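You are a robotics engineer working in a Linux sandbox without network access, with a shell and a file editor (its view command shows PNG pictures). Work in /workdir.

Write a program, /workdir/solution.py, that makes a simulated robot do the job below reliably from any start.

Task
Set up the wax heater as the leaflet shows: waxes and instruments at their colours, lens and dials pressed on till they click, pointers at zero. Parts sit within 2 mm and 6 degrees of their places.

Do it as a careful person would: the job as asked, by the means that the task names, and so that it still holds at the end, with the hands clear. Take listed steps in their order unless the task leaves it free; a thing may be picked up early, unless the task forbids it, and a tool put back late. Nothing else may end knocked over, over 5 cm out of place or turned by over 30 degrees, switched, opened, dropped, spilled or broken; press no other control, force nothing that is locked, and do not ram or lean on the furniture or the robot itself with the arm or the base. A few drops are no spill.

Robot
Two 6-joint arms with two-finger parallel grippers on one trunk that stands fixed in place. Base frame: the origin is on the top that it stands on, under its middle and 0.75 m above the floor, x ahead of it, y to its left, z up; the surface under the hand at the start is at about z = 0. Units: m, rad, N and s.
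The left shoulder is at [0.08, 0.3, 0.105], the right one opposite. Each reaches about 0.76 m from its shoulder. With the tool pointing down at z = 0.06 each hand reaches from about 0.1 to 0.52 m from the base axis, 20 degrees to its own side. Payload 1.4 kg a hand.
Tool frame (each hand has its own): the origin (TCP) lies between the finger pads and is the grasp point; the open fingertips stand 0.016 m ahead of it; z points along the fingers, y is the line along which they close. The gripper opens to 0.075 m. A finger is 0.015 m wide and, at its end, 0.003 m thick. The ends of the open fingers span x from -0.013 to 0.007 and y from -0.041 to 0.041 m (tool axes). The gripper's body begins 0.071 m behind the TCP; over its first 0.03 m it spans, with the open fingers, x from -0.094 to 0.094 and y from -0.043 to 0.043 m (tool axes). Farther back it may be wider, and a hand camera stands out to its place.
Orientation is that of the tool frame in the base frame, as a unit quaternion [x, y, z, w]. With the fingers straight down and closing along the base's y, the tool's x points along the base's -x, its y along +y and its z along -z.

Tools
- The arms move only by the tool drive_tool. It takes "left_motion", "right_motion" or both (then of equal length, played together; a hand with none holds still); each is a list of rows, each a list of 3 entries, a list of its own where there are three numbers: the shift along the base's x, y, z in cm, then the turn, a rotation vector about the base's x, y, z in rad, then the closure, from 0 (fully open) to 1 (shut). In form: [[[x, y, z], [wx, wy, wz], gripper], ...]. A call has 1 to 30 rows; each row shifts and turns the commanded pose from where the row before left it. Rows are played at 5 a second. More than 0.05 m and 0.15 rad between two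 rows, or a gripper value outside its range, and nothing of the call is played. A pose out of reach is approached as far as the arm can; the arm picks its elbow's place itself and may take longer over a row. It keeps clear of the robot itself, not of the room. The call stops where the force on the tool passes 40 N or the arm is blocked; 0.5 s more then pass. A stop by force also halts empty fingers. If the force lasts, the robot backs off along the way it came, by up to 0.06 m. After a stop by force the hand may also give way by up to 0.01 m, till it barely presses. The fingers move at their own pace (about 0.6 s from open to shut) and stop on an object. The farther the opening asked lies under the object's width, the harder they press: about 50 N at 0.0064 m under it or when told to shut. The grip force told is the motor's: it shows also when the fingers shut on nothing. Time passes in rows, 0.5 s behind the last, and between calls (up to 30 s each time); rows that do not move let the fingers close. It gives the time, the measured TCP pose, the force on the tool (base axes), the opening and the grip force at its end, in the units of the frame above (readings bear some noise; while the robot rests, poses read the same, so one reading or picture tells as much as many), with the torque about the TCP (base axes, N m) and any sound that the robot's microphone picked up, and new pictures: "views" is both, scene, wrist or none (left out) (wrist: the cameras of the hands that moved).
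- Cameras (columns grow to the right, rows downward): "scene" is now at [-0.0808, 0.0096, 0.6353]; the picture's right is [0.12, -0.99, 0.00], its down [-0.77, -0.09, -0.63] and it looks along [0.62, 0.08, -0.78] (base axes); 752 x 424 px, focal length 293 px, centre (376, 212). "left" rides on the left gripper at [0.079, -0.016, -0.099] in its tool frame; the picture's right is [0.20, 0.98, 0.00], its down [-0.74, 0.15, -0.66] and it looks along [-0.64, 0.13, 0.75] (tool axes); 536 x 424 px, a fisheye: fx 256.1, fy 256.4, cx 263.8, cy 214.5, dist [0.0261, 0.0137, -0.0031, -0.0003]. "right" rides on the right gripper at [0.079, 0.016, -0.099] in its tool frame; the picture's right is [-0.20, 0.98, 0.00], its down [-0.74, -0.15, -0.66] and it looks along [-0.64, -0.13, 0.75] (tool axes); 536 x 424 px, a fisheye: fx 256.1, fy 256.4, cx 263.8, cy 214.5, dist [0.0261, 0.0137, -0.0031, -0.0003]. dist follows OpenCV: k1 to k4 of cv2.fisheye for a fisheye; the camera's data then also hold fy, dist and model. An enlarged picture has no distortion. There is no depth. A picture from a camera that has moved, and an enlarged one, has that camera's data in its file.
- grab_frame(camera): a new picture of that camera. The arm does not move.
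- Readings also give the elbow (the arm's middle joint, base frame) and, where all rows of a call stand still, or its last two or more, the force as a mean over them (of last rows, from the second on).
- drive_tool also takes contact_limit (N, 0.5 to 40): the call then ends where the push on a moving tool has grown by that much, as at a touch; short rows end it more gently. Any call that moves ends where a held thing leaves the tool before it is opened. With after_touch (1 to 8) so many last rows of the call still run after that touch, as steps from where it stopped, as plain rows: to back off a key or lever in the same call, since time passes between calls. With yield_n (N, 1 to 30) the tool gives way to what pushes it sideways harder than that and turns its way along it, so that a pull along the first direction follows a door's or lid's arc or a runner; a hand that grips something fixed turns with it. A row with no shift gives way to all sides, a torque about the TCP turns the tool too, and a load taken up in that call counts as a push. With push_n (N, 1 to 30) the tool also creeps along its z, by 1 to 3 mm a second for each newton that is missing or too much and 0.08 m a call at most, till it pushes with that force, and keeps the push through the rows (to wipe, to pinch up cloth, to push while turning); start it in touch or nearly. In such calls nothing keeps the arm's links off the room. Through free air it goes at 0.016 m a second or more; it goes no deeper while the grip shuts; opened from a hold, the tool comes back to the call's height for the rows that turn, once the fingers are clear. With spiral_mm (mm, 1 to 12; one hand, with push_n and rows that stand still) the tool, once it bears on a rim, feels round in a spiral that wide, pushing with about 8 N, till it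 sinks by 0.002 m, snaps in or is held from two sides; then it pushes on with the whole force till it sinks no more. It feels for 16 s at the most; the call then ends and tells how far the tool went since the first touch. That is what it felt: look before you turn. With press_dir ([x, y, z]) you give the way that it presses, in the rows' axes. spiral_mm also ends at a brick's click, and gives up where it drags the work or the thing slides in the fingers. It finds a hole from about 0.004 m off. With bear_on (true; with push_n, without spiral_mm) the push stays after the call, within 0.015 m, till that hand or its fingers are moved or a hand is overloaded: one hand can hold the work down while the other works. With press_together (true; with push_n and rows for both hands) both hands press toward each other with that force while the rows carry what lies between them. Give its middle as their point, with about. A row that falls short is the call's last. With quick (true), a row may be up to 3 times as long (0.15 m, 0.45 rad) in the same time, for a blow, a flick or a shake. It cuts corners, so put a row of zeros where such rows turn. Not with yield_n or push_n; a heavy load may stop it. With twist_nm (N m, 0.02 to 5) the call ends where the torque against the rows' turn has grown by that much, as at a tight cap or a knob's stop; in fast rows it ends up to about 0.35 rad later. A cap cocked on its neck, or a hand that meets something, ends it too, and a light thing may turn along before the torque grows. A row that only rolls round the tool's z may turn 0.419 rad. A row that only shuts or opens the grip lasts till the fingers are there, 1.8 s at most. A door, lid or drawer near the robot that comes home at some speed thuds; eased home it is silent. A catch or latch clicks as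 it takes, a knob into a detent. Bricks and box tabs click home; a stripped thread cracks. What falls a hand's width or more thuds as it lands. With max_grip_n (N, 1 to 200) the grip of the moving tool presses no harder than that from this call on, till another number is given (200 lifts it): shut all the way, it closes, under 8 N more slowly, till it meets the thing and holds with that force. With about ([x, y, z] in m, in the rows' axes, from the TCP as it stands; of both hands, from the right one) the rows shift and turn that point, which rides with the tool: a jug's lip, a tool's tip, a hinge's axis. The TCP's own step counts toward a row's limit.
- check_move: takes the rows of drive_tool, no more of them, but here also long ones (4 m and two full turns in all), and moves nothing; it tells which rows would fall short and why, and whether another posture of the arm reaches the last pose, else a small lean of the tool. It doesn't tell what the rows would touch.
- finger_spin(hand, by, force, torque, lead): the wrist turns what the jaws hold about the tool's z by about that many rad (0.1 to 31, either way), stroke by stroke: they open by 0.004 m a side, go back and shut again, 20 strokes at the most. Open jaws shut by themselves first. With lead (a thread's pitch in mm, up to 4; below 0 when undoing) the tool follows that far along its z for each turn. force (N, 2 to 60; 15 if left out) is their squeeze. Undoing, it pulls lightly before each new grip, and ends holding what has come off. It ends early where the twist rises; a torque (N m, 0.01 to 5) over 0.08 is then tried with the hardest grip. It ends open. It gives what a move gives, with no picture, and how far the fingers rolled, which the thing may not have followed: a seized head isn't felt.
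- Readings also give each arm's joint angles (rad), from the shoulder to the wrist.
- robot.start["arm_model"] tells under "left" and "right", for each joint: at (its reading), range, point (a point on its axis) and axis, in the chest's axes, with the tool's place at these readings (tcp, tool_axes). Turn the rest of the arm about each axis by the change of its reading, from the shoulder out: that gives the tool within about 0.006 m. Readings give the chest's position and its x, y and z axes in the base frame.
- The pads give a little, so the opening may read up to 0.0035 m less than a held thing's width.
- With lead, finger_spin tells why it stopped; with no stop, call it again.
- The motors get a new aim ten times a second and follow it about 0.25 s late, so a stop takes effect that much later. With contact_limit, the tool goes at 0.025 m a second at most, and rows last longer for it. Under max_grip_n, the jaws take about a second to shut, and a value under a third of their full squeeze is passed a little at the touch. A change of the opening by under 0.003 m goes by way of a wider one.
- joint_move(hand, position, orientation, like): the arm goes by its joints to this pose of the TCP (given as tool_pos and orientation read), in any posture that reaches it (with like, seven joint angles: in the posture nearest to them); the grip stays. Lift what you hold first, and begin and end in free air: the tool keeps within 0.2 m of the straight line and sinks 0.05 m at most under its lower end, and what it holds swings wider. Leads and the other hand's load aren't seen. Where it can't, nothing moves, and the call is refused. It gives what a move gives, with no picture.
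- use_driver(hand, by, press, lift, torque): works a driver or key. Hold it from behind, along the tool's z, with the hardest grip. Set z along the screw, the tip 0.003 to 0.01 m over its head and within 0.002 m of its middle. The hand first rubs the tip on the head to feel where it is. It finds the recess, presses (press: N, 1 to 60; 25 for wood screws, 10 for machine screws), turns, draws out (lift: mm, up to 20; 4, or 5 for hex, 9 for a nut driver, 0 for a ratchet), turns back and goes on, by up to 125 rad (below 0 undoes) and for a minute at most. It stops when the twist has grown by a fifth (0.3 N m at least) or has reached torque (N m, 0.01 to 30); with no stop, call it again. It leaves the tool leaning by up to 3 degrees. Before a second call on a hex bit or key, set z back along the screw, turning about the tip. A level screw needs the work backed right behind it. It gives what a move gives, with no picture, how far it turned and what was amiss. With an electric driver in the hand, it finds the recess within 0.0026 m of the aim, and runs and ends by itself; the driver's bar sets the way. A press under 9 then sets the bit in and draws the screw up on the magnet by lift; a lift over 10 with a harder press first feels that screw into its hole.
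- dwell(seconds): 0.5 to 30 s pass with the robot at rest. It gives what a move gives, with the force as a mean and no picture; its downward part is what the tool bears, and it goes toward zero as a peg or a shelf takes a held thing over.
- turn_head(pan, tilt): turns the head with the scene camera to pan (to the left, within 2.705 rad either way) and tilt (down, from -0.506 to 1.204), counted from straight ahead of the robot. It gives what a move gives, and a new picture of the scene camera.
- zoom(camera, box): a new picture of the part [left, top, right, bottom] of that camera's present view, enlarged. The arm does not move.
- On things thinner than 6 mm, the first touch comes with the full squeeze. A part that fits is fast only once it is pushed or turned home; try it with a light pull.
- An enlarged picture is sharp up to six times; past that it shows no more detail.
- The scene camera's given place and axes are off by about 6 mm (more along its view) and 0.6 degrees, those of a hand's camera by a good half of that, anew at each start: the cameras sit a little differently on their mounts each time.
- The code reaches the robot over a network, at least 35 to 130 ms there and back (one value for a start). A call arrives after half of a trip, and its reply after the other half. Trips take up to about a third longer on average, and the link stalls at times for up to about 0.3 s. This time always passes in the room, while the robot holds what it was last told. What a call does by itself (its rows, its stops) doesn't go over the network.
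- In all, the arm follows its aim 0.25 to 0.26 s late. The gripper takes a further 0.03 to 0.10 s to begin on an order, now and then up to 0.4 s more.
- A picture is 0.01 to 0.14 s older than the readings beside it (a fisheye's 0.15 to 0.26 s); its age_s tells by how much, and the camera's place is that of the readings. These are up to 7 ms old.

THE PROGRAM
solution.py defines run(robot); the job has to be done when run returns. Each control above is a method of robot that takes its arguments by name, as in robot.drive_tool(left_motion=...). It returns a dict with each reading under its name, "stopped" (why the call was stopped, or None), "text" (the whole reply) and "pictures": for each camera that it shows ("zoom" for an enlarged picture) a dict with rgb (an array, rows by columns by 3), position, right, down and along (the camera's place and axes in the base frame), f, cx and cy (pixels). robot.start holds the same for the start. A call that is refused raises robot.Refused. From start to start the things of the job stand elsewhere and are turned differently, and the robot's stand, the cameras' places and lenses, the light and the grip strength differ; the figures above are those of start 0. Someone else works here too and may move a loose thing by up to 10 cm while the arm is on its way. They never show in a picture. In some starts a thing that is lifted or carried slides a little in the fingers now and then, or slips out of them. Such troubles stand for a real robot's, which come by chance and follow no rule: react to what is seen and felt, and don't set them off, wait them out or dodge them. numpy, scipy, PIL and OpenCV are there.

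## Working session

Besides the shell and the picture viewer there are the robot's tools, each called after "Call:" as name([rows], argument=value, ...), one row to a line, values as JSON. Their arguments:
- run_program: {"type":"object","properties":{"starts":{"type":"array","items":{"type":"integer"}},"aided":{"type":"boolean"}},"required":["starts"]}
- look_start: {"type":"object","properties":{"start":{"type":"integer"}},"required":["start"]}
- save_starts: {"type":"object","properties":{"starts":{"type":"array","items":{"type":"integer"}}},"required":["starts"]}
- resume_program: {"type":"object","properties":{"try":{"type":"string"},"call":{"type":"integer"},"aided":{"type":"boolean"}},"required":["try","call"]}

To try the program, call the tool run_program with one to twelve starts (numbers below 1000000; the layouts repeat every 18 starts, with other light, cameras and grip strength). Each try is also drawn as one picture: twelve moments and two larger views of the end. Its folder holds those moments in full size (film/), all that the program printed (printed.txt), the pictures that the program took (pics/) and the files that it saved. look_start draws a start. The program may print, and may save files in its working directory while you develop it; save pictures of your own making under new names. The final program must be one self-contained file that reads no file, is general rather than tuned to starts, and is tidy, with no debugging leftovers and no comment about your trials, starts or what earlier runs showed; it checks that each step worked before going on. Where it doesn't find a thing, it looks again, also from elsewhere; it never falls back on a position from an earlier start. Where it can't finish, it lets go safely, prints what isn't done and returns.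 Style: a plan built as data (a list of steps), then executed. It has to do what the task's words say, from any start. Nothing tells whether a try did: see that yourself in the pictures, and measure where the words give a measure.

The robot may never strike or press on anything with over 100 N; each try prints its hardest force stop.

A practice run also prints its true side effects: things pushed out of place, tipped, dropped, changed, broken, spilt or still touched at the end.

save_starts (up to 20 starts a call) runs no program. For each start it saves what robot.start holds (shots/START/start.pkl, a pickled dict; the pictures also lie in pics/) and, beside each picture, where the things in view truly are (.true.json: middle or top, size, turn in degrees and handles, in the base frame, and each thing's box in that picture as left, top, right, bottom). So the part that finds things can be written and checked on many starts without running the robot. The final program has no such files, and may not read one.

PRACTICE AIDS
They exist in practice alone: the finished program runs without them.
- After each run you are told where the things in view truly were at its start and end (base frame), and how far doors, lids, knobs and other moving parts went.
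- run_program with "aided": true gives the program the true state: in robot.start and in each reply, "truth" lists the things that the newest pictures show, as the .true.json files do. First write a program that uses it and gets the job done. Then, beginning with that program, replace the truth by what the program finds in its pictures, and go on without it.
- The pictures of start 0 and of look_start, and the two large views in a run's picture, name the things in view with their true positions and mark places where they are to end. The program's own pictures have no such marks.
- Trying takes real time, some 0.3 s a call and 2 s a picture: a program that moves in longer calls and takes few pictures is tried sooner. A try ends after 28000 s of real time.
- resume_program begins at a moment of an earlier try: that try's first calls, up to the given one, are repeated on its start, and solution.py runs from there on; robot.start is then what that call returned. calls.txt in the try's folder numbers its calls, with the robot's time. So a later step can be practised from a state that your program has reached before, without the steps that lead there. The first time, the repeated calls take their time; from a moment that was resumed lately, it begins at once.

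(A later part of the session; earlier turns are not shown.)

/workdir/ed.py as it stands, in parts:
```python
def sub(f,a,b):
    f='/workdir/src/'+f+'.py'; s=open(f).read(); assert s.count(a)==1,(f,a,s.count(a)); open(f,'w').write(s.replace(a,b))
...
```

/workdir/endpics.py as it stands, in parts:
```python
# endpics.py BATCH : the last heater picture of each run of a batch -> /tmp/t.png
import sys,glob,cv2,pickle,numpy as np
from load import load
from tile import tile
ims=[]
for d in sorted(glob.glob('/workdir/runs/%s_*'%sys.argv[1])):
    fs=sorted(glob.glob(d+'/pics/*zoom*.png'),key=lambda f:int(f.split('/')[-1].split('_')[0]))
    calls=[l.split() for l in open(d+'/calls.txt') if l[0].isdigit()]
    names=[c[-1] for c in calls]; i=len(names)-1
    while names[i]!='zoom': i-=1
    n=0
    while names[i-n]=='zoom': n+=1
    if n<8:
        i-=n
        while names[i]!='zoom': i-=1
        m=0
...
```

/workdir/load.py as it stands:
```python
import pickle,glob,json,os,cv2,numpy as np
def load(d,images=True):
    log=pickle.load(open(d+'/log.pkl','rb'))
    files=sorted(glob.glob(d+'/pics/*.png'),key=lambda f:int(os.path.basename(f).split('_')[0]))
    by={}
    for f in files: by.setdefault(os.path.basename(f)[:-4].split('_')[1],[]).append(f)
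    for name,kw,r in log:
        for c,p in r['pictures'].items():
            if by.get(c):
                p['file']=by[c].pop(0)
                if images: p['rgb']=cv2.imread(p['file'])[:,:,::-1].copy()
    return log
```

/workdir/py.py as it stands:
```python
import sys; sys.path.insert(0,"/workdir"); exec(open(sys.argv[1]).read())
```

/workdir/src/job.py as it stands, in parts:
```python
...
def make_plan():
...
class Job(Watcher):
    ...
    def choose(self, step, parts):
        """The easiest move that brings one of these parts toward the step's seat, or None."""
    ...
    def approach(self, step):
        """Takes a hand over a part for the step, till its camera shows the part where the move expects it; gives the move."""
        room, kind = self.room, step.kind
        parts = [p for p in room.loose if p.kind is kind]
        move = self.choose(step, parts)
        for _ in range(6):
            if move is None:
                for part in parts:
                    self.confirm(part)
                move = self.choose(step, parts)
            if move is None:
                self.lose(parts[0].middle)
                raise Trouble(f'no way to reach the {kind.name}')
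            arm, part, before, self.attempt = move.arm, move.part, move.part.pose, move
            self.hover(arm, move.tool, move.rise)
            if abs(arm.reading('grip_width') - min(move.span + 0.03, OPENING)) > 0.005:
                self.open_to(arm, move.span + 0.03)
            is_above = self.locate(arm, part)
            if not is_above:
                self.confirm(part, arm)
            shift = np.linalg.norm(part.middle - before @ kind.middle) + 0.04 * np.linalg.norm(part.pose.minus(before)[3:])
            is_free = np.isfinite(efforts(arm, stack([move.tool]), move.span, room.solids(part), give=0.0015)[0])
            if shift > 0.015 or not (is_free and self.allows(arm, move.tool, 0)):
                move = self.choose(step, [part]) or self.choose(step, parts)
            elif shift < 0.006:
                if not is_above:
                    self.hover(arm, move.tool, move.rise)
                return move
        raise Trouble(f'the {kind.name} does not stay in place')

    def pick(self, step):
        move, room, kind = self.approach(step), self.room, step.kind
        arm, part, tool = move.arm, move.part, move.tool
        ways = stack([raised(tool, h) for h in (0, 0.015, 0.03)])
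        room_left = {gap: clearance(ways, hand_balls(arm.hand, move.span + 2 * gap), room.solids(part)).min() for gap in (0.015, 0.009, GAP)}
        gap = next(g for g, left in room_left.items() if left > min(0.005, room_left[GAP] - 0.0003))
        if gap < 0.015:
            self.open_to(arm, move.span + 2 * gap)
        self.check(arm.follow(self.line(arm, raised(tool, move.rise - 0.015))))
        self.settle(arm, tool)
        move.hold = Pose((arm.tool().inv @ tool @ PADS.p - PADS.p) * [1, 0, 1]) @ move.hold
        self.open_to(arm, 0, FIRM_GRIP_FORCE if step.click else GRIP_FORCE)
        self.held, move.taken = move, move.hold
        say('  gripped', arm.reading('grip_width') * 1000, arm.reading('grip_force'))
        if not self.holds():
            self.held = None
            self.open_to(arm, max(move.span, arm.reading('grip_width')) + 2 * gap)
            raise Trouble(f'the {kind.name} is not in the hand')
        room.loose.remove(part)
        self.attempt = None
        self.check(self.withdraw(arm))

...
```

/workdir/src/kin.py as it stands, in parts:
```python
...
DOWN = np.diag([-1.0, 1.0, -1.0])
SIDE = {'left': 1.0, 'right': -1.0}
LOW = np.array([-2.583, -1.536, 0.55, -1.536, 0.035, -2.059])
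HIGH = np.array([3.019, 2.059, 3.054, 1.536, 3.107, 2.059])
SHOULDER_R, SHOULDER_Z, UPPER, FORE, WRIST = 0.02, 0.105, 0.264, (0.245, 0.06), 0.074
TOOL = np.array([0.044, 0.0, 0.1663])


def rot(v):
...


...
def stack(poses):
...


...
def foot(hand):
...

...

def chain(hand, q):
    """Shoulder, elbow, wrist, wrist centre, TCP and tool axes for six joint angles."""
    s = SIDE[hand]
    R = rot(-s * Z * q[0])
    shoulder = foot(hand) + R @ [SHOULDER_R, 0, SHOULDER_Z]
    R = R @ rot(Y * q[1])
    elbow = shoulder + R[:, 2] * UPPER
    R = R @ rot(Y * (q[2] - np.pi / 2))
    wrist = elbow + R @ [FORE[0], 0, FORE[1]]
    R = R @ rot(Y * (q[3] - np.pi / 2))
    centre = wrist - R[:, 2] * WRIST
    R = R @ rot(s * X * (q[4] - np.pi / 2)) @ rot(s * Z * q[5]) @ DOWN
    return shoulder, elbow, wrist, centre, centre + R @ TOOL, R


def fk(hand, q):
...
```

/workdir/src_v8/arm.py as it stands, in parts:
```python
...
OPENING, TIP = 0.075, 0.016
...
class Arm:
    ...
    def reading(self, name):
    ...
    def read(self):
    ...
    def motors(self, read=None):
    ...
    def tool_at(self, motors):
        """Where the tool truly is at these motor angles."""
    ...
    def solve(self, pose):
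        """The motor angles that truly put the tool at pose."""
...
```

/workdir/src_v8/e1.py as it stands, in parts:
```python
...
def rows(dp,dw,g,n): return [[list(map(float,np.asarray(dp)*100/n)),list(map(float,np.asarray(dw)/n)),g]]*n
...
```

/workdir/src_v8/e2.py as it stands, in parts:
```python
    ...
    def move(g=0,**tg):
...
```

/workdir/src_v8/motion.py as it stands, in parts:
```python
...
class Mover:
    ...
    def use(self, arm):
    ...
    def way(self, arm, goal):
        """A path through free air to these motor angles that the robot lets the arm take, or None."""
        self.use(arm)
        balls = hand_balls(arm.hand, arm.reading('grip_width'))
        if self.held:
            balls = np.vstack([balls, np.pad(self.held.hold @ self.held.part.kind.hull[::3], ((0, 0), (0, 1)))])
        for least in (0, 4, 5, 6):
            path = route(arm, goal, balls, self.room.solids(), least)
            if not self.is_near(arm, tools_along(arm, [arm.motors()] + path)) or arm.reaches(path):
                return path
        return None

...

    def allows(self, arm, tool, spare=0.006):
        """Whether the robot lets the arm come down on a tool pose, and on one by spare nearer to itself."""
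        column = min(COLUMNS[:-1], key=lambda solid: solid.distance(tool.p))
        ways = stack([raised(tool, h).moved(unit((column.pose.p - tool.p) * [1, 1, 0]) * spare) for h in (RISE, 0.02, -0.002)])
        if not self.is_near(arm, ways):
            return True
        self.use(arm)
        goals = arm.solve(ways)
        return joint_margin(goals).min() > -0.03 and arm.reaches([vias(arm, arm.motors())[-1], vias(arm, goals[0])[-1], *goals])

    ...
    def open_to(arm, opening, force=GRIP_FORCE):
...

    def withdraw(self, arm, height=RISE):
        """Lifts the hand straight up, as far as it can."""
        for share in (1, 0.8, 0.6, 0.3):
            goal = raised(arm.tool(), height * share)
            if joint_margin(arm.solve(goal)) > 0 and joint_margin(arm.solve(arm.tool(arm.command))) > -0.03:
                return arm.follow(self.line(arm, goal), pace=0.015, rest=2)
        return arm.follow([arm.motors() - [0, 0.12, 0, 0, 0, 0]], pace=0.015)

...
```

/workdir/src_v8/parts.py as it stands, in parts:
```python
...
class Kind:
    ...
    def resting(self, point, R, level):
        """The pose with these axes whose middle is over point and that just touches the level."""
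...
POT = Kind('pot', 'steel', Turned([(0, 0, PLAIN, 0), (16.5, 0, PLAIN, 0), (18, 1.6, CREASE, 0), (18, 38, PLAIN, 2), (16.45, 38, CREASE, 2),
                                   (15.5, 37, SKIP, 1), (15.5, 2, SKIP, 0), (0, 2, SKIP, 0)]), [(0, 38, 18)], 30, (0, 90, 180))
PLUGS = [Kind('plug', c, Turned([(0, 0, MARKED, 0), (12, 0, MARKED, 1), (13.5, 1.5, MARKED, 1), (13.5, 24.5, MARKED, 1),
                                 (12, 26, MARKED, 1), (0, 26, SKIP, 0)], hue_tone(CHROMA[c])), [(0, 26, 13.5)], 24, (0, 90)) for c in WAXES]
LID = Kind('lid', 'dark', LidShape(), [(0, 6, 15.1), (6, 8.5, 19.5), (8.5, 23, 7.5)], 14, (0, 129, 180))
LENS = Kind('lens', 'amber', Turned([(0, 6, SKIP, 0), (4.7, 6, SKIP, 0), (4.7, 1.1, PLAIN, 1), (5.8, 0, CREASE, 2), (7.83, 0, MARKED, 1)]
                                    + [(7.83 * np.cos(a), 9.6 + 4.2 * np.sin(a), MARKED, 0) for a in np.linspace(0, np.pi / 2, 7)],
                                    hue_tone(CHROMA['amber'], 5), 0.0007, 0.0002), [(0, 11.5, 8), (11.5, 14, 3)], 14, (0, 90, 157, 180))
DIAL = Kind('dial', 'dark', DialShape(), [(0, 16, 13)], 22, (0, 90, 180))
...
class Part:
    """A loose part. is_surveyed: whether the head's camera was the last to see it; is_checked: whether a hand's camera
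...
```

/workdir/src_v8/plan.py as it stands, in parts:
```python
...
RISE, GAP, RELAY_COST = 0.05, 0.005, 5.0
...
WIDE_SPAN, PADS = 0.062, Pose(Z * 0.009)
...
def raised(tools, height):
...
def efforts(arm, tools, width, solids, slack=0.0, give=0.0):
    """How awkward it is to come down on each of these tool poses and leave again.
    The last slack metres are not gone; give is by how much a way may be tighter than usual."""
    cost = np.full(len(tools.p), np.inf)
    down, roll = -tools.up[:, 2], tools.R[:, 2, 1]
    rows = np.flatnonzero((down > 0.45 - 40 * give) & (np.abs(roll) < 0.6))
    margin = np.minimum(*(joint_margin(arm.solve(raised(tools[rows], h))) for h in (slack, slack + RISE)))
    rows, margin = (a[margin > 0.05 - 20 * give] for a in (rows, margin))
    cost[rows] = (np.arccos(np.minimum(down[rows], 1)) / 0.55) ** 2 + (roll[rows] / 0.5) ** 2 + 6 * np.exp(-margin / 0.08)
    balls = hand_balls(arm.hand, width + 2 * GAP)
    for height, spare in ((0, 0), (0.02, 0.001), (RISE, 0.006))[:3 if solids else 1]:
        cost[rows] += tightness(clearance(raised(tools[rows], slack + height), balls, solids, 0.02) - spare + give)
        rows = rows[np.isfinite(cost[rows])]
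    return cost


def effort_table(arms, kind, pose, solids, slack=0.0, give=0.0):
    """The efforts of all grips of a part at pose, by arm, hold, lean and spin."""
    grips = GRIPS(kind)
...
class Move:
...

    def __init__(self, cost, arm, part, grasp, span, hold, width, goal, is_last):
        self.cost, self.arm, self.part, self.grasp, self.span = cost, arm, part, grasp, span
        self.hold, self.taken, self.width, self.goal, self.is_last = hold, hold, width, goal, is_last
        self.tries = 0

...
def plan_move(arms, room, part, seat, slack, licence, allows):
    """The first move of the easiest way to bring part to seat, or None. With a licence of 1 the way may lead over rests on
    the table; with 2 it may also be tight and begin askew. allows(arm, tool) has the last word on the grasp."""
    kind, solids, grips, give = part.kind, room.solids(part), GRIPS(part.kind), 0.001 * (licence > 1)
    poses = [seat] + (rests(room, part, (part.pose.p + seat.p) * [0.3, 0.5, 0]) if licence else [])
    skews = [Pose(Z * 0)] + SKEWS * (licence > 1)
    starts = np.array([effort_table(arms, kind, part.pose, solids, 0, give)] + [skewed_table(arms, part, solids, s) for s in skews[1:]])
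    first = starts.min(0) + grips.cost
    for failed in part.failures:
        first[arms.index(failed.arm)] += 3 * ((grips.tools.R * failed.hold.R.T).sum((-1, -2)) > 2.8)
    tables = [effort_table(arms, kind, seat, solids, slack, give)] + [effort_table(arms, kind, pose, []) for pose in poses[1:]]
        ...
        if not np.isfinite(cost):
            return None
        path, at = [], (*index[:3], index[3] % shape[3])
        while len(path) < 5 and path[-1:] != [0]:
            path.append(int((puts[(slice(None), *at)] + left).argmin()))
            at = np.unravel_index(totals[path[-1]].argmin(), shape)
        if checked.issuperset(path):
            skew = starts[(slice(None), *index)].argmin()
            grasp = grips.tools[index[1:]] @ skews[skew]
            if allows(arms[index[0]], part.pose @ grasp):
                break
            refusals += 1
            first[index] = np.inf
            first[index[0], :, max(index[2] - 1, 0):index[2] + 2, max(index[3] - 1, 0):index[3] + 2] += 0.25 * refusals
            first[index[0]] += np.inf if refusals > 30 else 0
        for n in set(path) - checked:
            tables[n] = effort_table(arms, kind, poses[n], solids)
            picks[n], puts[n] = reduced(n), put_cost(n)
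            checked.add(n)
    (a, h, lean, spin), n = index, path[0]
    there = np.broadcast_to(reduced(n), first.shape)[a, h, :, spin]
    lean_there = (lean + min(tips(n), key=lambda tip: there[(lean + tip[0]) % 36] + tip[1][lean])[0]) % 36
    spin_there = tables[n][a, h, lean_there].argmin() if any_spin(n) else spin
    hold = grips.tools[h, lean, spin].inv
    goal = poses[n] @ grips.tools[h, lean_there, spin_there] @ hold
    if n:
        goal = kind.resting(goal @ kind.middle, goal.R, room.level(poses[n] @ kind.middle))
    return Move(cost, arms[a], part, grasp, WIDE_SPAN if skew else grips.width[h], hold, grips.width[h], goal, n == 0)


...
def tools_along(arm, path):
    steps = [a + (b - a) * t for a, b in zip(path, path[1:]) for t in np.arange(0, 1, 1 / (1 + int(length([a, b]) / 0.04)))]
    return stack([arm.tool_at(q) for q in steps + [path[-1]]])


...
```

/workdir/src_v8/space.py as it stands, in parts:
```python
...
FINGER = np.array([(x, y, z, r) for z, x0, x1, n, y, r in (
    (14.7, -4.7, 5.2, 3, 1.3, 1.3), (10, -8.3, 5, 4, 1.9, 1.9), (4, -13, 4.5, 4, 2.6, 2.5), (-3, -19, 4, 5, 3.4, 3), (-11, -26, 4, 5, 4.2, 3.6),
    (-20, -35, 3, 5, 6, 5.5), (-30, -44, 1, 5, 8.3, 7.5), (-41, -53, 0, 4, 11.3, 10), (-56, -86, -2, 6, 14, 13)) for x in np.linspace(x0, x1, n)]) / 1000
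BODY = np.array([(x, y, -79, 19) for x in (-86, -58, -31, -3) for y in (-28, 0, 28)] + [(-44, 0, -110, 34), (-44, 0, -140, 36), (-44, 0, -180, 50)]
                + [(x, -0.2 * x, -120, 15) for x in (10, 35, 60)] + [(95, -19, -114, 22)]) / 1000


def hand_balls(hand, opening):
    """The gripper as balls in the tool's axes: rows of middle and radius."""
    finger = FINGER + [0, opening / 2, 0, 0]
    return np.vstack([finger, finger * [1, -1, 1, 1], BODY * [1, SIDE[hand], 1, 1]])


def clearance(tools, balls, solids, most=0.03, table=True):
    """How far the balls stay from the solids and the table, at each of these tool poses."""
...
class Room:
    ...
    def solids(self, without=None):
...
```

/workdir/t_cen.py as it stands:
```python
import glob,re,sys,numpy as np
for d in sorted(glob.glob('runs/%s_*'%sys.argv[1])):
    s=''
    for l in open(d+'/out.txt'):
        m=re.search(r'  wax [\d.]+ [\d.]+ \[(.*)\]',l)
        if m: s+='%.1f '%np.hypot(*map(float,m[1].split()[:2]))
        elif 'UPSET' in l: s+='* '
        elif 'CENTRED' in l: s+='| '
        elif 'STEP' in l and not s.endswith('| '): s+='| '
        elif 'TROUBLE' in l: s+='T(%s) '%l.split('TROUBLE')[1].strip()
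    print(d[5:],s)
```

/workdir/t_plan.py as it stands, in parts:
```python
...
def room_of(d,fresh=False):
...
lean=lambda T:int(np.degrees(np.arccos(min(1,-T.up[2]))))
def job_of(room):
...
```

```bash
cd /workdir; cp -r src src_v9; cat > /tmp/p.py <<'E'
from ed import *
sub('kin','''def chain(hand, q):
    """Shoulder, elbow, wrist, wrist centre, TCP and tool axes for six joint angles."""
    s = SIDE[hand]
    R = rot(-s * Z * q[0])
    shoulder = foot(hand) + R @ [SHOULDER_R, 0, SHOULDER_Z]
    R = R @ rot(Y * q[1])
    elbow = shoulder + R[:, 2] * UPPER
    R = R @ rot(Y * (q[2] - np.pi / 2))
    wrist = elbow + R @ [FORE[0], 0, FORE[1]]
    R = R @ rot(Y * (q[3] - np.pi / 2))
    centre = wrist - R[:, 2] * WRIST
    R = R @ rot(s * X * (q[4] - np.pi / 2)) @ rot(s * Z * q[5]) @ DOWN
''','''def chain(hand, q):
    """Shoulder, elbow, wrist, wrist centre, TCP and tool axes for six joint angles, or for rows of them."""
    s = SIDE[hand]
    angles = ((q - np.array([0, 0, 1, 1, 1, 0]) * np.pi / 2) * [-s, 1, 1, 1, s, s])[..., None, None]
    turns = np.moveaxis(np.eye(3) + np.sin(angles) * HINGES + (1 - np.cos(angles)) * (HINGES @ HINGES), -3, 0)
    R = turns[0]
    shoulder = foot(hand) + R @ [SHOULDER_R, 0, SHOULDER_Z]
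    R = R @ turns[1]
    elbow = shoulder + R[..., 2] * UPPER
    R = R @ turns[2]
    wrist = elbow + R @ [FORE[0], 0, FORE[1]]
    R = R @ turns[3]
    centre = wrist - R[..., 2] * WRIST
    R = R @ turns[4] @ turns[5] @ DOWN
''')
sub('kin','TOOL = np.array([0.044, 0.0, 0.1663])\n','TOOL = np.array([0.044, 0.0, 0.1663])\nHINGES = np.array([np.cross(np.eye(3), axis) for axis in (Z, Y, Y, Y, X, Z)])\n')
sub('plan','return stack([arm.tool_at(q) for q in steps + [path[-1]]])','return arm.tool_at(np.array(steps + [path[-1]]))')
sub('space','''def hand_balls(hand, opening):
    """The gripper as balls in the tool's axes: rows of middle and radius."""
    finger = FINGER + [0, opening / 2, 0, 0]
    return np.vstack([finger, finger * [1, -1, 1, 1], BODY * [1, SIDE[hand], 1, 1]])
''','''def hand_balls(hand, opening, finger=FINGER, body=BODY):
    """The gripper as balls in the tool's axes: rows of middle and radius."""
    finger = finger + [0, opening / 2, 0, 0]
    return np.vstack([finger, finger * [1, -1, 1, 1], body * [1, SIDE[hand], 1, 1]])


def guard_gap(hand, motors, opening):
    """About how far the hand is, at these motor angles, from being stopped by the robot's guard against hitting itself."""
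    balls = hand_balls(hand, opening, GUARD_FINGER, GUARD_BODY)
    points = fk(hand, motors) @ balls[:, :3]
    return np.min([(np.linalg.norm(points - ball[:3], axis=-1) - ball[3] - balls[:, 3]).min(-1) for ball in GUARDED], 0)
''')
sub('space','''(95, -19, -114, 22)]) / 1000
''','''(95, -19, -114, 22)]) / 1000
GUARD_FINGER = np.array([(1, 0, 11, 22), (-5, 1, -30, 31), (0, 21, -58, 22), (-64, 2, -63, 42)]) / 1000
GUARD_BODY = np.array([(-69, -22, -84, 39), (-7, 32, -75, 27), (-12, -18, -74, 38), (84, -22, -58, 11), (86, -19, -105, 24), (-44, -7, -178, 76)]) / 1000
GUARDED = np.array([(60, side * y, z, r) for side in (1, -1) for y, z, r in ((300, 102, 50), (367, 43, 28), (233, 43, 28))]
                   + [(1, 0, 33, 37)] + [(38 - 0.393 * z, 0, z, 12) for z in range(50, 250, 25)]) / 1000
''')
sub('plan','''        rows = rows[np.isfinite(cost[rows])]
    return cost
''','''        rows = rows[np.isfinite(cost[rows])]
    if solids and len(rows):
        gap = np.min([guard_gap(arm.hand, arm.solve(raised(tools[rows], slack + h)), width + 2 * GAP) for h in (0, 0.025, RISE)], 0)
        cost[rows] += np.where(gap > -0.008, 3 * np.exp(-gap.clip(-0.008) / 0.005), np.inf)
    return cost
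''')
sub('plan','allows(arm, tool) has the last word','allows(arm, tool, span) has the last word')
sub('plan','''            grasp = grips.tools[index[1:]] @ skews[skew]
            if allows(arms[index[0]], part.pose @ grasp):
''','''            grasp, span = grips.tools[index[1:]] @ skews[skew], WIDE_SPAN if skew else grips.width[index[1]]
            if allows(arms[index[0]], part.pose @ grasp, span):
''')
sub('plan','grasp, WIDE_SPAN if skew else grips.width[h], hold','grasp, span, hold')
sub('motion','''    def allows(self, arm, tool, spare=0.006):
        """Whether the robot lets the arm come down on a tool pose, and on one by spare nearer to itself."""
''','''    def allows(self, arm, tool, span, spare=0.003):
        """Whether the robot lets the fingers come down around span at a tool pose, and at one by spare nearer to itself."""
''')
sub('motion','''        self.use(arm)
        goals = arm.solve(ways)
''','''        self.use(arm)
        self.spread_to(arm, span + 2 * GAP)
        goals = arm.solve(ways)
''')
sub('motion','''    def withdraw(self''','''    def spread_to(self, arm, opening):
        """Sets the empty fingers, unless they stand about so already."""
        if abs(arm.reading('grip_width') - min(opening, OPENING)) > 0.003:
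            self.open_to(arm, opening)

    def withdraw(self''')
sub('job','''            if abs(arm.reading('grip_width') - min(move.span + 0.03, OPENING)) > 0.005:
                self.open_to(arm, move.span + 0.03)
''','''            self.spread_to(arm, move.span + (0.03 if guard_gap(arm.hand, arm.motors(), move.span + 0.03) > 0.01 else 2 * GAP))
''')
sub('job','self.allows(arm, move.tool, 0)','self.allows(arm, move.tool, move.span, 0)')
sub('job','''        room_left = {gap: clearance(ways, hand_balls(arm.hand, move.span + 2 * gap), room.solids(part)).min() for gap in (0.015, 0.009, GAP)}
''','''        room_left = {gap: min(clearance(ways, hand_balls(arm.hand, move.span + 2 * gap), room.solids(part)).min(),
                              guard_gap(arm.hand, arm.solve(ways), move.span + 2 * gap).min() - 0.007) for gap in (0.015, 0.009, GAP)}
''')
sub('job','''        if gap < 0.015:
            self.open_to(arm, move.span + 2 * gap)
''','''        self.spread_to(arm, move.span + 2 * gap)
''')
E
PYTHONPATH=. python3 /tmp/p.py; cat t_plan.py; cat src/faults.py; cat > /tmp/t.py <<'E'
from lib import *
import time
new=fk
ns={}; exec(open('src_v9/kin.py').read(),ns)
rng=np.random.default_rng(0); Q=rng.uniform(LOW,HIGH,(50,6))
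for h in SIDE:
    T=fk(h,Q); print(max(np.abs(T[i].p-ns['fk'](h,Q[i]).p).max()+np.abs(T[i].R-ns['fk'](h,Q[i]).R).max()+np.abs(fk(h,Q[i]).R-T[i].R).max() for i in range(50)))
for f in (fk,ns['fk']):
    t=time.time(); [f('left',Q[0]) for _ in range(1000)]; print(time.time()-t)
E
python3 py.py /tmp/t.py
```

```text
# offline planning on a run's survey tiles: t_plan.py RUNDIR...
from lib import *
import time,pickle
class FakeArm:
    def __init__(s,h): s.hand=h; s.zero=np.zeros(6); s.base=Pose(Z*0); s.mount=Pose([0.079,0,-0.099])
    solve=Arm.solve
def room_of(d,fresh=False):
    d='runs/'+d; f='/tmp/room_%s.pkl'%d[5:]; ks=list(STOCK)
    log=load(d,False); i=[n for n,l in enumerate(log) if l[0]=='turn_head'][0]; r=log[i][2]; tiles=[]
    for a,k,q in log[i+1:i+7]:
        p=dict(q['pictures']['zoom']); p['rgb']=cv2.imread(p['file'])[:,:,::-1].copy(); tiles.append(View(p))
    v=stitch(tiles,900); arms=[b for h in SIDE for b in bones(h,np.delete(r[h+'_joint angles'],2))]
    room=Room(); chart_room(v,room,arms); room.view=v
    if fresh or not os.path.exists(f): pickle.dump([(ks.index(p.kind),p.pose.p,p.pose.R,p.score) for p in find_loose(v,room,STOCK,arms,0.001,(0.36,0),(0.38,0.9),False)],open(f,'wb'))
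    room.loose=[Part(ks[k],Pose(p,R),s) for k,p,R,s in pickle.load(open(f,'rb'))]
    room.holders=[Solid(Pose([*p.pose.p[:2],MAT]),(0.009,0.009,0.018),True) for p in room.loose if p.kind in INSTRUMENTS]
    return room
lean=lambda T:int(np.degrees(np.arccos(min(1,-T.up[2]))))
def job_of(room):
    j=Job.__new__(Job); j.arms=[FakeArm(h) for h in SIDE]; j.room=room; j.allows=lambda *a:True; return j
def chain_of(j,step,parts):
    o=step.kind.name[:4]; kind=step.kind; room=j.room
    for hop in range(5):
        m=j.choose(step,parts)
        if m is None: return o+' NONE'+str(parts[0].pose.p.round(2)),parts[0],99
        parts=[m.part]; worst=m.cost if hop==0 else worst
        o+=' %s%.0f(%d,%d%s)'%(m.arm.hand[0],m.cost,lean(m.tool),lean(m.goal@m.hold.inv),' skew%d'%np.degrees(np.arccos(min(1,(m.hold@m.grasp).R[1,1]))) if m.span>0.05 else '')
        if m.is_last: return o,m.part,worst
        m.part.pose=kind.resting(m.goal@kind.middle,kind.settled(m.goal.R),room.level(m.goal@kind.middle))
    return o+' LOOP',m.part,99
if __name__=='__main__':
  for d in sys.argv[2:]:
    room=room_of(d); j=job_of(room); out=[]; t0=time.time()
    for step in make_plan():
        c=[q for q in room.loose if q.kind is step.kind]
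        if c:
            o,part,worst=chain_of(j,step,c); room.loose.remove(part); out+=[o]*int(worst>6)
        else: out.append('missing '+step.kind.name)
        room.done.append(step)
    print(d,'%.0fs'%(time.time()-t0),'; '.join(out),flush=True)

# ---- development only: a short plan in which each part is let fall once, somewhere on its way
_full_plan = make_plan
def make_plan():
    p = _full_plan()
    return [p[i] for i in (0, 1, 4, 8, 12, 13, 15, 16, 17)]
_travel, _fallen, _rng = Mover.travel, {}, []
def travel(self, arm, goal):
    if not _rng: _rng.append(np.random.default_rng(int(abs(self.link.robot.start['left_tool_pos'][2]) * 1e4 + abs(self.link.robot.start['right_tool_pos'][2]) * 1e6)))
    kind = self.held and self.held.part.kind
    key = kind and (kind, sum(s.kind is kind for s in self.room.done))
    if kind and key not in _fallen and self.holds():
        _fallen[key] = 1
        path = self.way(arm, goal)
        qs = [arm.motors()] + path
        qs = [a + (b - a) * t for a, b in zip(qs, qs[1:]) for t in np.arange(8) / 8] + [qs[-1]]
        share = _rng[0].choice([0, 0, _rng[0].random(), _rng[0].random(), 1])
        n = int(share * (len(qs) - 1))
        if n: self.check(arm.follow(qs[1:n + 1]))
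        arm.closure = float(np.clip(1 - (self.held.width + 0.003) / OPENING, 0, 1))
        arm.follow(qs[n:n + 3])
        arm.closure = 1.0
        arm.follow([arm.motors(arm.command)], rest=3)
        say('FAULT', kind.name, share, arm.tool().p * 1000)
        raise Trouble('the held thing left the tool')
    return _travel(self, arm, goal)
Mover.travel = travel
5.551115123125783e-16
5.551115123125783e-16
0.048185110092163086
0.3063197135925293
```

```bash
cd /workdir; cat > t_near.py <<'E'
exec(open('t_plan.py').read().split("if __name__")[0])
room=room_of('024_start99'); j=job_of(room); plan=make_plan()
room.loose=[p for p in room.loose if p.kind not in [POT,LID]+PLUGS and p.kind is not LENS]
for kind,step in ((LENS,plan[12]),(POT,plan[0]),(DIAL,plan[13]),(LID,plan[8])):
  for xy in ((120,-378),(110,-400),(150,-300),(140,-340),(130,-240),(110,-200),(60,-430),(30,-425),(100,0),(80,-60)):
    p=np.array([*xy,0])/1000; part=Part(kind,kind.resting(p,np.eye(3),0)); room.loose.append(part); t=time.time()
    m=j.choose(step,[part]); room.loose.pop()
    print(kind.name,xy,'%.1fs'%(time.time()-t),m and '%s %.1f lean %d gap %.1f span %d last %d'%(m.arm.hand,m.cost,lean(m.tool),1000*min(guard_gap(m.arm.hand,m.arm.solve(raised(m.tool,h)),m.span+.01) for h in (0,.025,.05)),m.span*1000,m.is_last),flush=True)
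E
time python3 py.py t_near.py; python3 - <<'E'
import json,glob,numpy as np
for n in range(18):
    t=json.load(open(glob.glob(f'/workdir/shots/{n}/pics/*scene.true.json')[0]))
    t=t if isinstance(t,list) else t.get('things',t)
    o=[]
    for x in t:
        p=np.array(x.get('middle') or x.get('top')); d=min(np.hypot(p[0]-.06,abs(p[1])-.3),np.hypot(p[0]-.015,p[1])+.03)
        if d<.135: o.append('%s %d (%d,%d)'%(x['name'],d*1000,p[0]*1000,p[1]*1000))
    print(n,o)
E
```

```text
lens (120, -378) 0.3s right 6.3 lean 10 gap 3.7 span 16 last 1
lens (110, -400) 0.2s right 6.1 lean 10 gap 3.9 span 16 last 1
lens (150, -300) 0.2s right 5.2 lean 10 gap 9.4 span 16 last 1
lens (140, -340) 0.2s right 5.6 lean 10 gap 6.7 span 16 last 1
lens (130, -240) 0.2s right 5.1 lean 10 gap 11.3 span 16 last 1
lens (110, -200) 0.2s right 4.5 lean 0 gap 7.0 span 16 last 1
lens (60, -430) 0.1s right 5.1 lean 0 gap 3.4 span 16 last 1
lens (30, -425) 0.1s right 4.1 lean 0 gap 8.8 span 16 last 1
lens (100, 0) 0.2s right 3.6 lean 0 gap 23.6 span 16 last 1
lens (80, -60) 0.2s right 3.5 lean 0 gap 25.5 span 16 last 1
pot (120, -378) 0.2s right 5.1 lean 19 gap 5.4 span 36 last 1
pot (110, -400) 0.1s right 4.6 lean 19 gap 7.1 span 36 last 1
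pot (150, -300) 0.1s right 3.8 lean 10 gap 7.5 span 36 last 1
pot (140, -340) 0.1s right 3.5 lean 10 gap 8.8 span 36 last 1
pot (130, -240) 0.1s right 3.4 lean 10 gap 8.8 span 36 last 1
pot (110, -200) 0.2s right 2.6 lean 0 gap 13.0 span 36 last 1
pot (60, -430) 0.1s right 2.8 lean 10 gap 11.3 span 36 last 1
pot (30, -425) 0.1s right 2.5 lean 0 gap 12.4 span 36 last 1
pot (100, 0) 0.2s right 2.1 lean 10 gap 34.1 span 36 last 1
pot (80, -60) 0.2s right 2.2 lean 0 gap 22.5 span 36 last 1
dial (120, -378) 0.2s right 5.3 lean 19 gap 5.4 span 25 last 1
dial (110, -400) 0.1s right 7.7 lean 10 gap -1.9 span 25 last 1
dial (150, -300) 4.5s right 10.5 lean 10 gap 7.2 span 25 last 0
dial (140, -340) 1.6s right 8.1 lean 29 gap 3.7 span 25 last 1
dial (130, -240) 0.1s right 6.0 lean 29 gap 15.6 span 25 last 1
dial (110, -200) 0.1s right 3.0 lean 0 gap 8.0 span 25 last 1
dial (60, -430) 0.1s right 3.6 lean 10 gap 5.9 span 25 last 1
dial (30, -425) 0.1s right 2.8 lean 0 gap 8.7 span 25 last 1
dial (100, 0) 0.1s right 2.3 lean 0 gap 19.9 span 25 last 1
dial (80, -60) 0.1s right 2.4 lean 0 gap 18.8 span 25 last 1
lid (120, -378) 0.3s right 3.9 lean 10 gap 4.9 span 14 last 1
lid (110, -400) 0.1s right 4.0 lean 10 gap 3.4 span 14 last 1
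lid (150, -300) 0.1s right 3.1 lean 10 gap 10.2 span 14 last 1
lid (140, -340) 0.1s right 3.3 lean 10 gap 7.6 span 14 last 1
lid (130, -240) 0.1s right 2.9 lean 10 gap 13.8 span 14 last 1
lid (110, -200) 0.2s right 2.9 lean 10 gap 9.5 span 14 last 1
lid (60, -430) 0.1s right 3.1 lean 10 gap 7.1 span 14 last 1
lid (30, -425) 0.1s right 2.7 lean 10 gap 11.8 span 14 last 1
lid (100, 0) 0.2s right 2.2 lean 10 gap 31.9 span 14 last 1
lid (80, -60) 0.2s right 2.3 lean 10 gap 30.8 span 14 last 1
real	0m30.447s
user	0m30.013s
sys	0m1.729s
Traceback (most recent call last):
  File "<stdin>", line 7, in <module>
IndexError: too many indices for array: array is 0-dimensional, but 1 were indexed
```

```bash
cd /workdir; python3 t_cen.py 024; python3 endpics.py 024; python3 - <<'E'
import json,glob,numpy as np
for n in range(18):
    t=json.load(open(glob.glob(f'/workdir/shots/{n}/pics/*scene.true.json')[0]))
    t=t if isinstance(t,list) else t.get('things',t)
    if n==0: print(t[0])
    o=[]
    for x in t:
        p=[v for k,v in x.items() if k.startswith(('middle','top')) and isinstance(v,list)]
        if not p: continue
        p=p[0]; d=min(np.hypot(p[0]-.06,abs(p[1])-.3),np.hypot(p[0]-.015,p[1])+.03)
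        if d<.135: o.append('%s %d (%d,%d)'%(x['name'],d*1000,p[0]*1000,p[1]*1000))
    print(n,o)
E
```

```text
024_start101 | T(stopped in row 8 (left hand): the held thing left the tool; the commanded pose is now the measured one) | T(the pot is not in the hand) | 1.3 1.1 | 0.5 | 0.7 | 2.5 0.2 | T(no stand where it was seen) | T(stopped in row 24 (left hand): the held thing left the tool; the commanded pose is now the measured one) | 
024_start102 | T(the hand is held up) | T(no pot where it was seen) | 0.6 | 1.0 | 0.1 | 2.2 0.6 | 
024_start103 | 0.8 | 2.1 0.8 | 0.2 | 1.5 0.6 | T(the lid is not in the hand) | 
024_start105 | T(stopped in row 10 (right hand): the held thing left the tool; the commanded pose is now the measured one) | T(the pot is not in the hand) | 1.4 1.1 | 1.1 | 0.6 | 0.5 | 
024_start106 | T(the pot is not in the hand) | T(no pot where it was seen) | 2.4 1.4 0.2 | 1.1 | 1.2 | 0.5 | 
024_start93 | 0.4 | 0.6 | 0.9 | 1.0 | 
024_start96 | 0.1 | 0.6 | 0.5 | 0.4 | T(out of reach) | 
024_start98 | 0.9 | 1.2 0.6 | 0.6 | 0.8 | T(no dial where it was seen) | 
024_start99 | 1.0 | 0.6 | 0.2 | 0.9 | T(no way to reach the lens) | T(no way to reach the lens) | 
{'name': 'wax heater', 'centre': [0.368, 0.068, 0.028], 'size': [0.22, 0.144, 0.055], 'yaw': -92.0, 'tilt': 0, 'foot_top_z': [0.0, 0.055], 'box': [328, 191, 421, 254]}
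0 []
1 []
2 []
3 []
4 []
5 []
6 []
7 []
8 []
9 []
10 []
11 []
12 []
13 []
14 []
15 []
16 []
17 []
```

View /tmp/t.png

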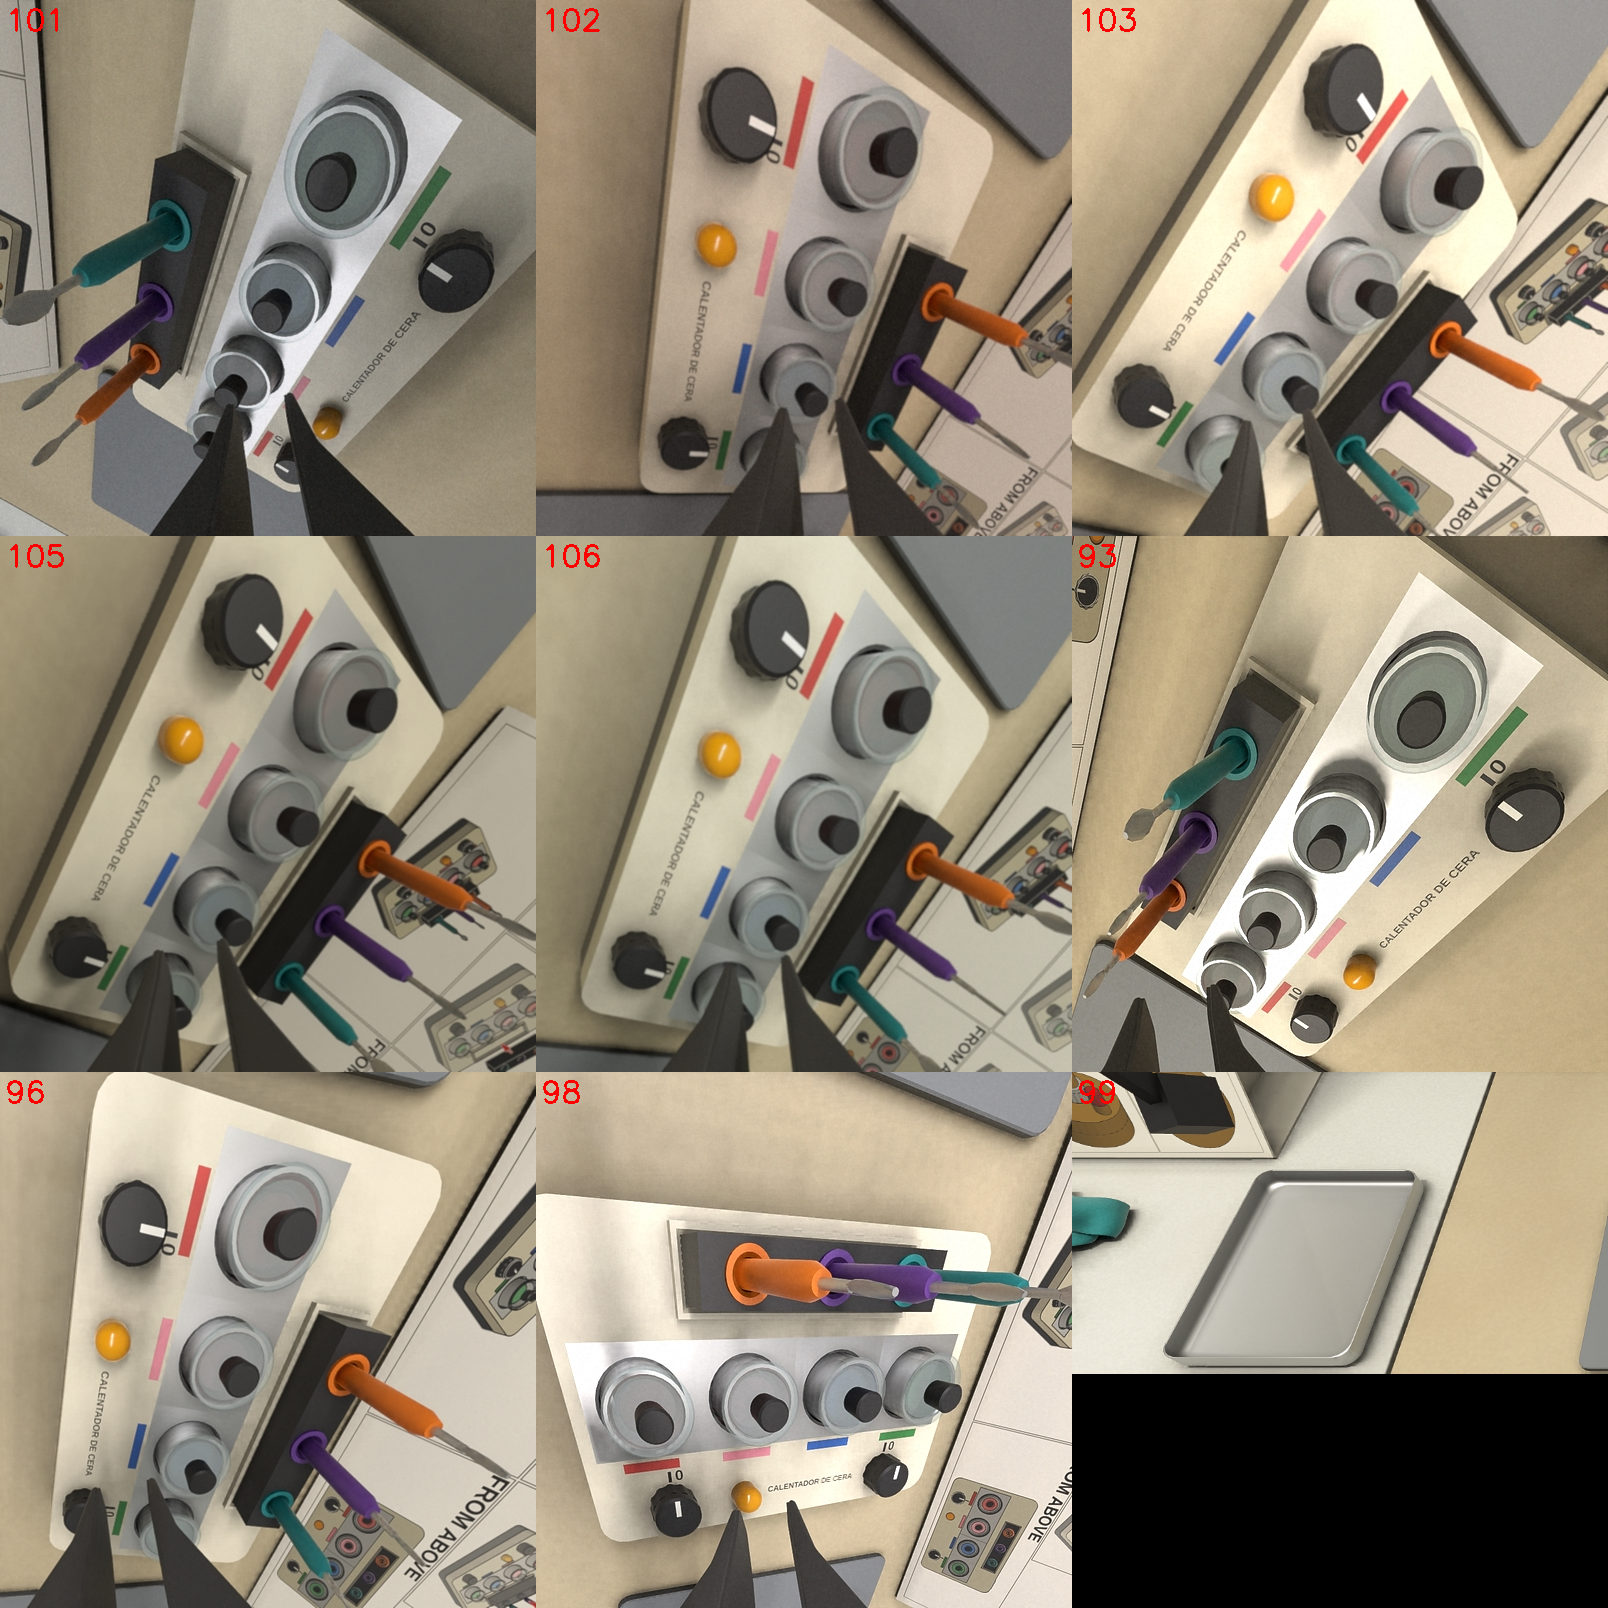

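```bash
cd /workdir; for r in 96 102 103 106; do echo == $r; grep -B9 -A4 -m1 TROUBLE runs/024_start$r/out.txt | cut -c1-170; done; python3 - <<'E'
import json,glob,numpy as np
for n in range(18):
    t=json.load(open(glob.glob(f'/workdir/shots/{n}/pics/*scene.true.json')[0]))
    t=t if isinstance(t,list) else t.get('things',t)
    o=[]
    for x in t:
        p=x['centre']; d=min(np.hypot(p[0]-.06,abs(p[1])-.3),np.hypot(p[0]-.015,p[1])+.03)
        if d<.125: o.append('%s %d (%d,%d)'%(x['name'],d*1000,p[0]*1000,p[1]*1000))
    print(n,o)
E
for d in runs/0{15,16,17,19,24}_*; do echo -n "${d#runs/}:$(grep -c check_move $d/calls.txt) "; done
```

```text
== 96
[472]   settle [ 0.3 -0.1  0.6]
[472]   down [-0.4  0.1 26.4  0.5  1.7 -2.1] [-0.6, -0.3, -1.3] 
[473]   down [ 0.8  0.1 16.2 -1.  -0.3 -4.4] [1.8, -0.6, 0.6] 
[474]   down [ 0.9  0.2 -1.5 -1.  -0.3 -4.4] [2.6, 0.2, 2.8] 
[478]   heater 0.875 0.335 [-0.2  0.4  0.8 -1.8  5.   1.1]
[479]   seated orange instrument in its ring 0.874 1 0.261 [ 2.8 -0.4 -0. ]
[479] STEP purple instrument in its ring 815
[479]  move right 3.87 last [ 442.  -603.3    8. ] 9 [20, 19]
[482]   locate instrument 0.871 [ 4.5 -4.  -0.8] 1 True
[482] TROUBLE out of reach
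[483] STEP purple instrument in its ring 823
[483]  move right 4.73 last [ 445.2 -606.2    8. ] 9 [30, 29]
[485]   locate instrument 0.914 [ 0.9 -0.1 -0.4] 1 True
[487]   settle [-0.7 -0.6 -1.6]
== 102
[83]   heater 0.771 0.833 [ 0.3 -0.6 -0.1  3.  -1.6 -0.9]
[84]   seated pot in the pink well 0.798 0.798 0.591 [-0.5 -0.  -0. ]
[84] STEP pot in the blue well 154
[85]  move right 4.36 last [162.  206.1   0.7] 36 [20, 20]
[89]   locate pot 0.911 [1.1 2.4 1. ] 1 True
[93]   settle [ 1.8 -1.  -8.5]
[94]   settle [ 1.8 -0.9 -8.6]
[95]   settle [ 1.8 -0.9 -8.6]
[96]   settle [ 1.9 -0.9 -8.5]
[96] TROUBLE the hand is held up
[97] STEP pot in the blue well 170
[98]  move right 4.45 last [162.5 207.4   0. ] 36 [20, 19]
[103]   locate pot 0.907 [-0.   0.2  0.1] 1 True
[106]   settle [-0.6  0.7  5. ]
== 103
[373]   seated lid on the blue wax 0.667 1 0.855 [ 0.  -0.2 -0. ]
[373] STEP lid on the green wax 643
[373]  move left 16.4 relay [637.7 219.5  -0.3] 14 [50, 39]
[376]   locate lid 0.796 [ 0.  -0.8  0.7] 1 True
[378]   settle [ 0.2 -1.3  0.4]
[379]   settle [-0.4  1.6 -2. ]
[380]   settle [-0.6 -1.2 -0.9]
[381]   settle [-0.3  0.1  1.7]
[382]   gripped 37.3 20.3
[383] TROUBLE the lid is not in the hand
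[384] STEP lid on the green wax 668
[384]  move left 19.4 relay [638.  218.5   0. ] 14 [50, 39]
[387]   locate lid 0.8 [ 1.  -1.2  0.3] 1 True
[389]   settle [0.6 0.1 1.4]
== 106
[101]   down [ 0.3 -0.4 15.5 -3.9 -4.5  0.8] [-0.4, 0.6, 0.9] 
[102]   down [ 1.2  0.7 -0.1 -4.1 -4.4  2.8] [-1.2, 0.6, 1.9] 
[106]   heater 0.888 0.724 [0.6 0.5 0.3 2.1 1.6 1.7]
[107]   seated pot in the pink well 0.82 0.802 0.645 [0.3 0.2 0. ]
[107] STEP pot in the blue well 219
[107]  move left 3.21 last [450.9 445.9  -0.7] 36 [17, 19]
[110]   locate pot 0.866 [-0.8 -0.1  1.6] 1 True
[112]   settle [ 0.1 -0.2 -0.2]
[113]   gripped 0 29.5
[114] TROUBLE the pot is not in the hand
[115] STEP pot in the blue well 237
[115]  move left 3.2 last [451.3 446.1   0. ] 36 [20, 19]
[117]   locate pot 0.0109 [  3.6 -22.3   1.4] 1 True
[119]   locate pot 0.0326 [-28.6  -3.8   1.2] -0.0108 True
0 []
1 ['blue wax plug 102 (148,248)']
2 ['red wax plug 105 (165,291)', 'green wax plug 98 (77,28)']
3 []
4 []
5 []
6 ['green wax plug 116 (90,43)']
7 []
8 []
9 []
10 []
11 ['steel wax pot 101 (160,281)']
12 ['steel wax pot 95 (152,273)']
13 []
14 []
15 ['steel wax pot 114 (144,222)']
16 []
17 []
015_start10:44 015_start11:47 015_start12:133 015_start22:85 015_start23:51 015_start24:26 015_start25:11 015_start9:175 016_start13:23 016_start14:69 016_start15:98 016_start16:24 016_start17:2 016_start20:38 016_start41:10 016_start43:33 016_start8:24 017_start18:30 017_start19:39 017_start21:29 017_start28:27 017_start31:20 017_start32:52 017_start33:20 017_start35:124 017_start40:848 019_start68:20 019_start71:24 019_start72:14 019_start73:36 019_start74:33 019_start76:21 019_start77:21 019_start79:45 019_start82:37 024_start101:49 024_start102:51 024_start103:22 024_start105:20 024_start106:13 024_start93:38 024_start96:22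 024_start98:17 024_start99:679 
```

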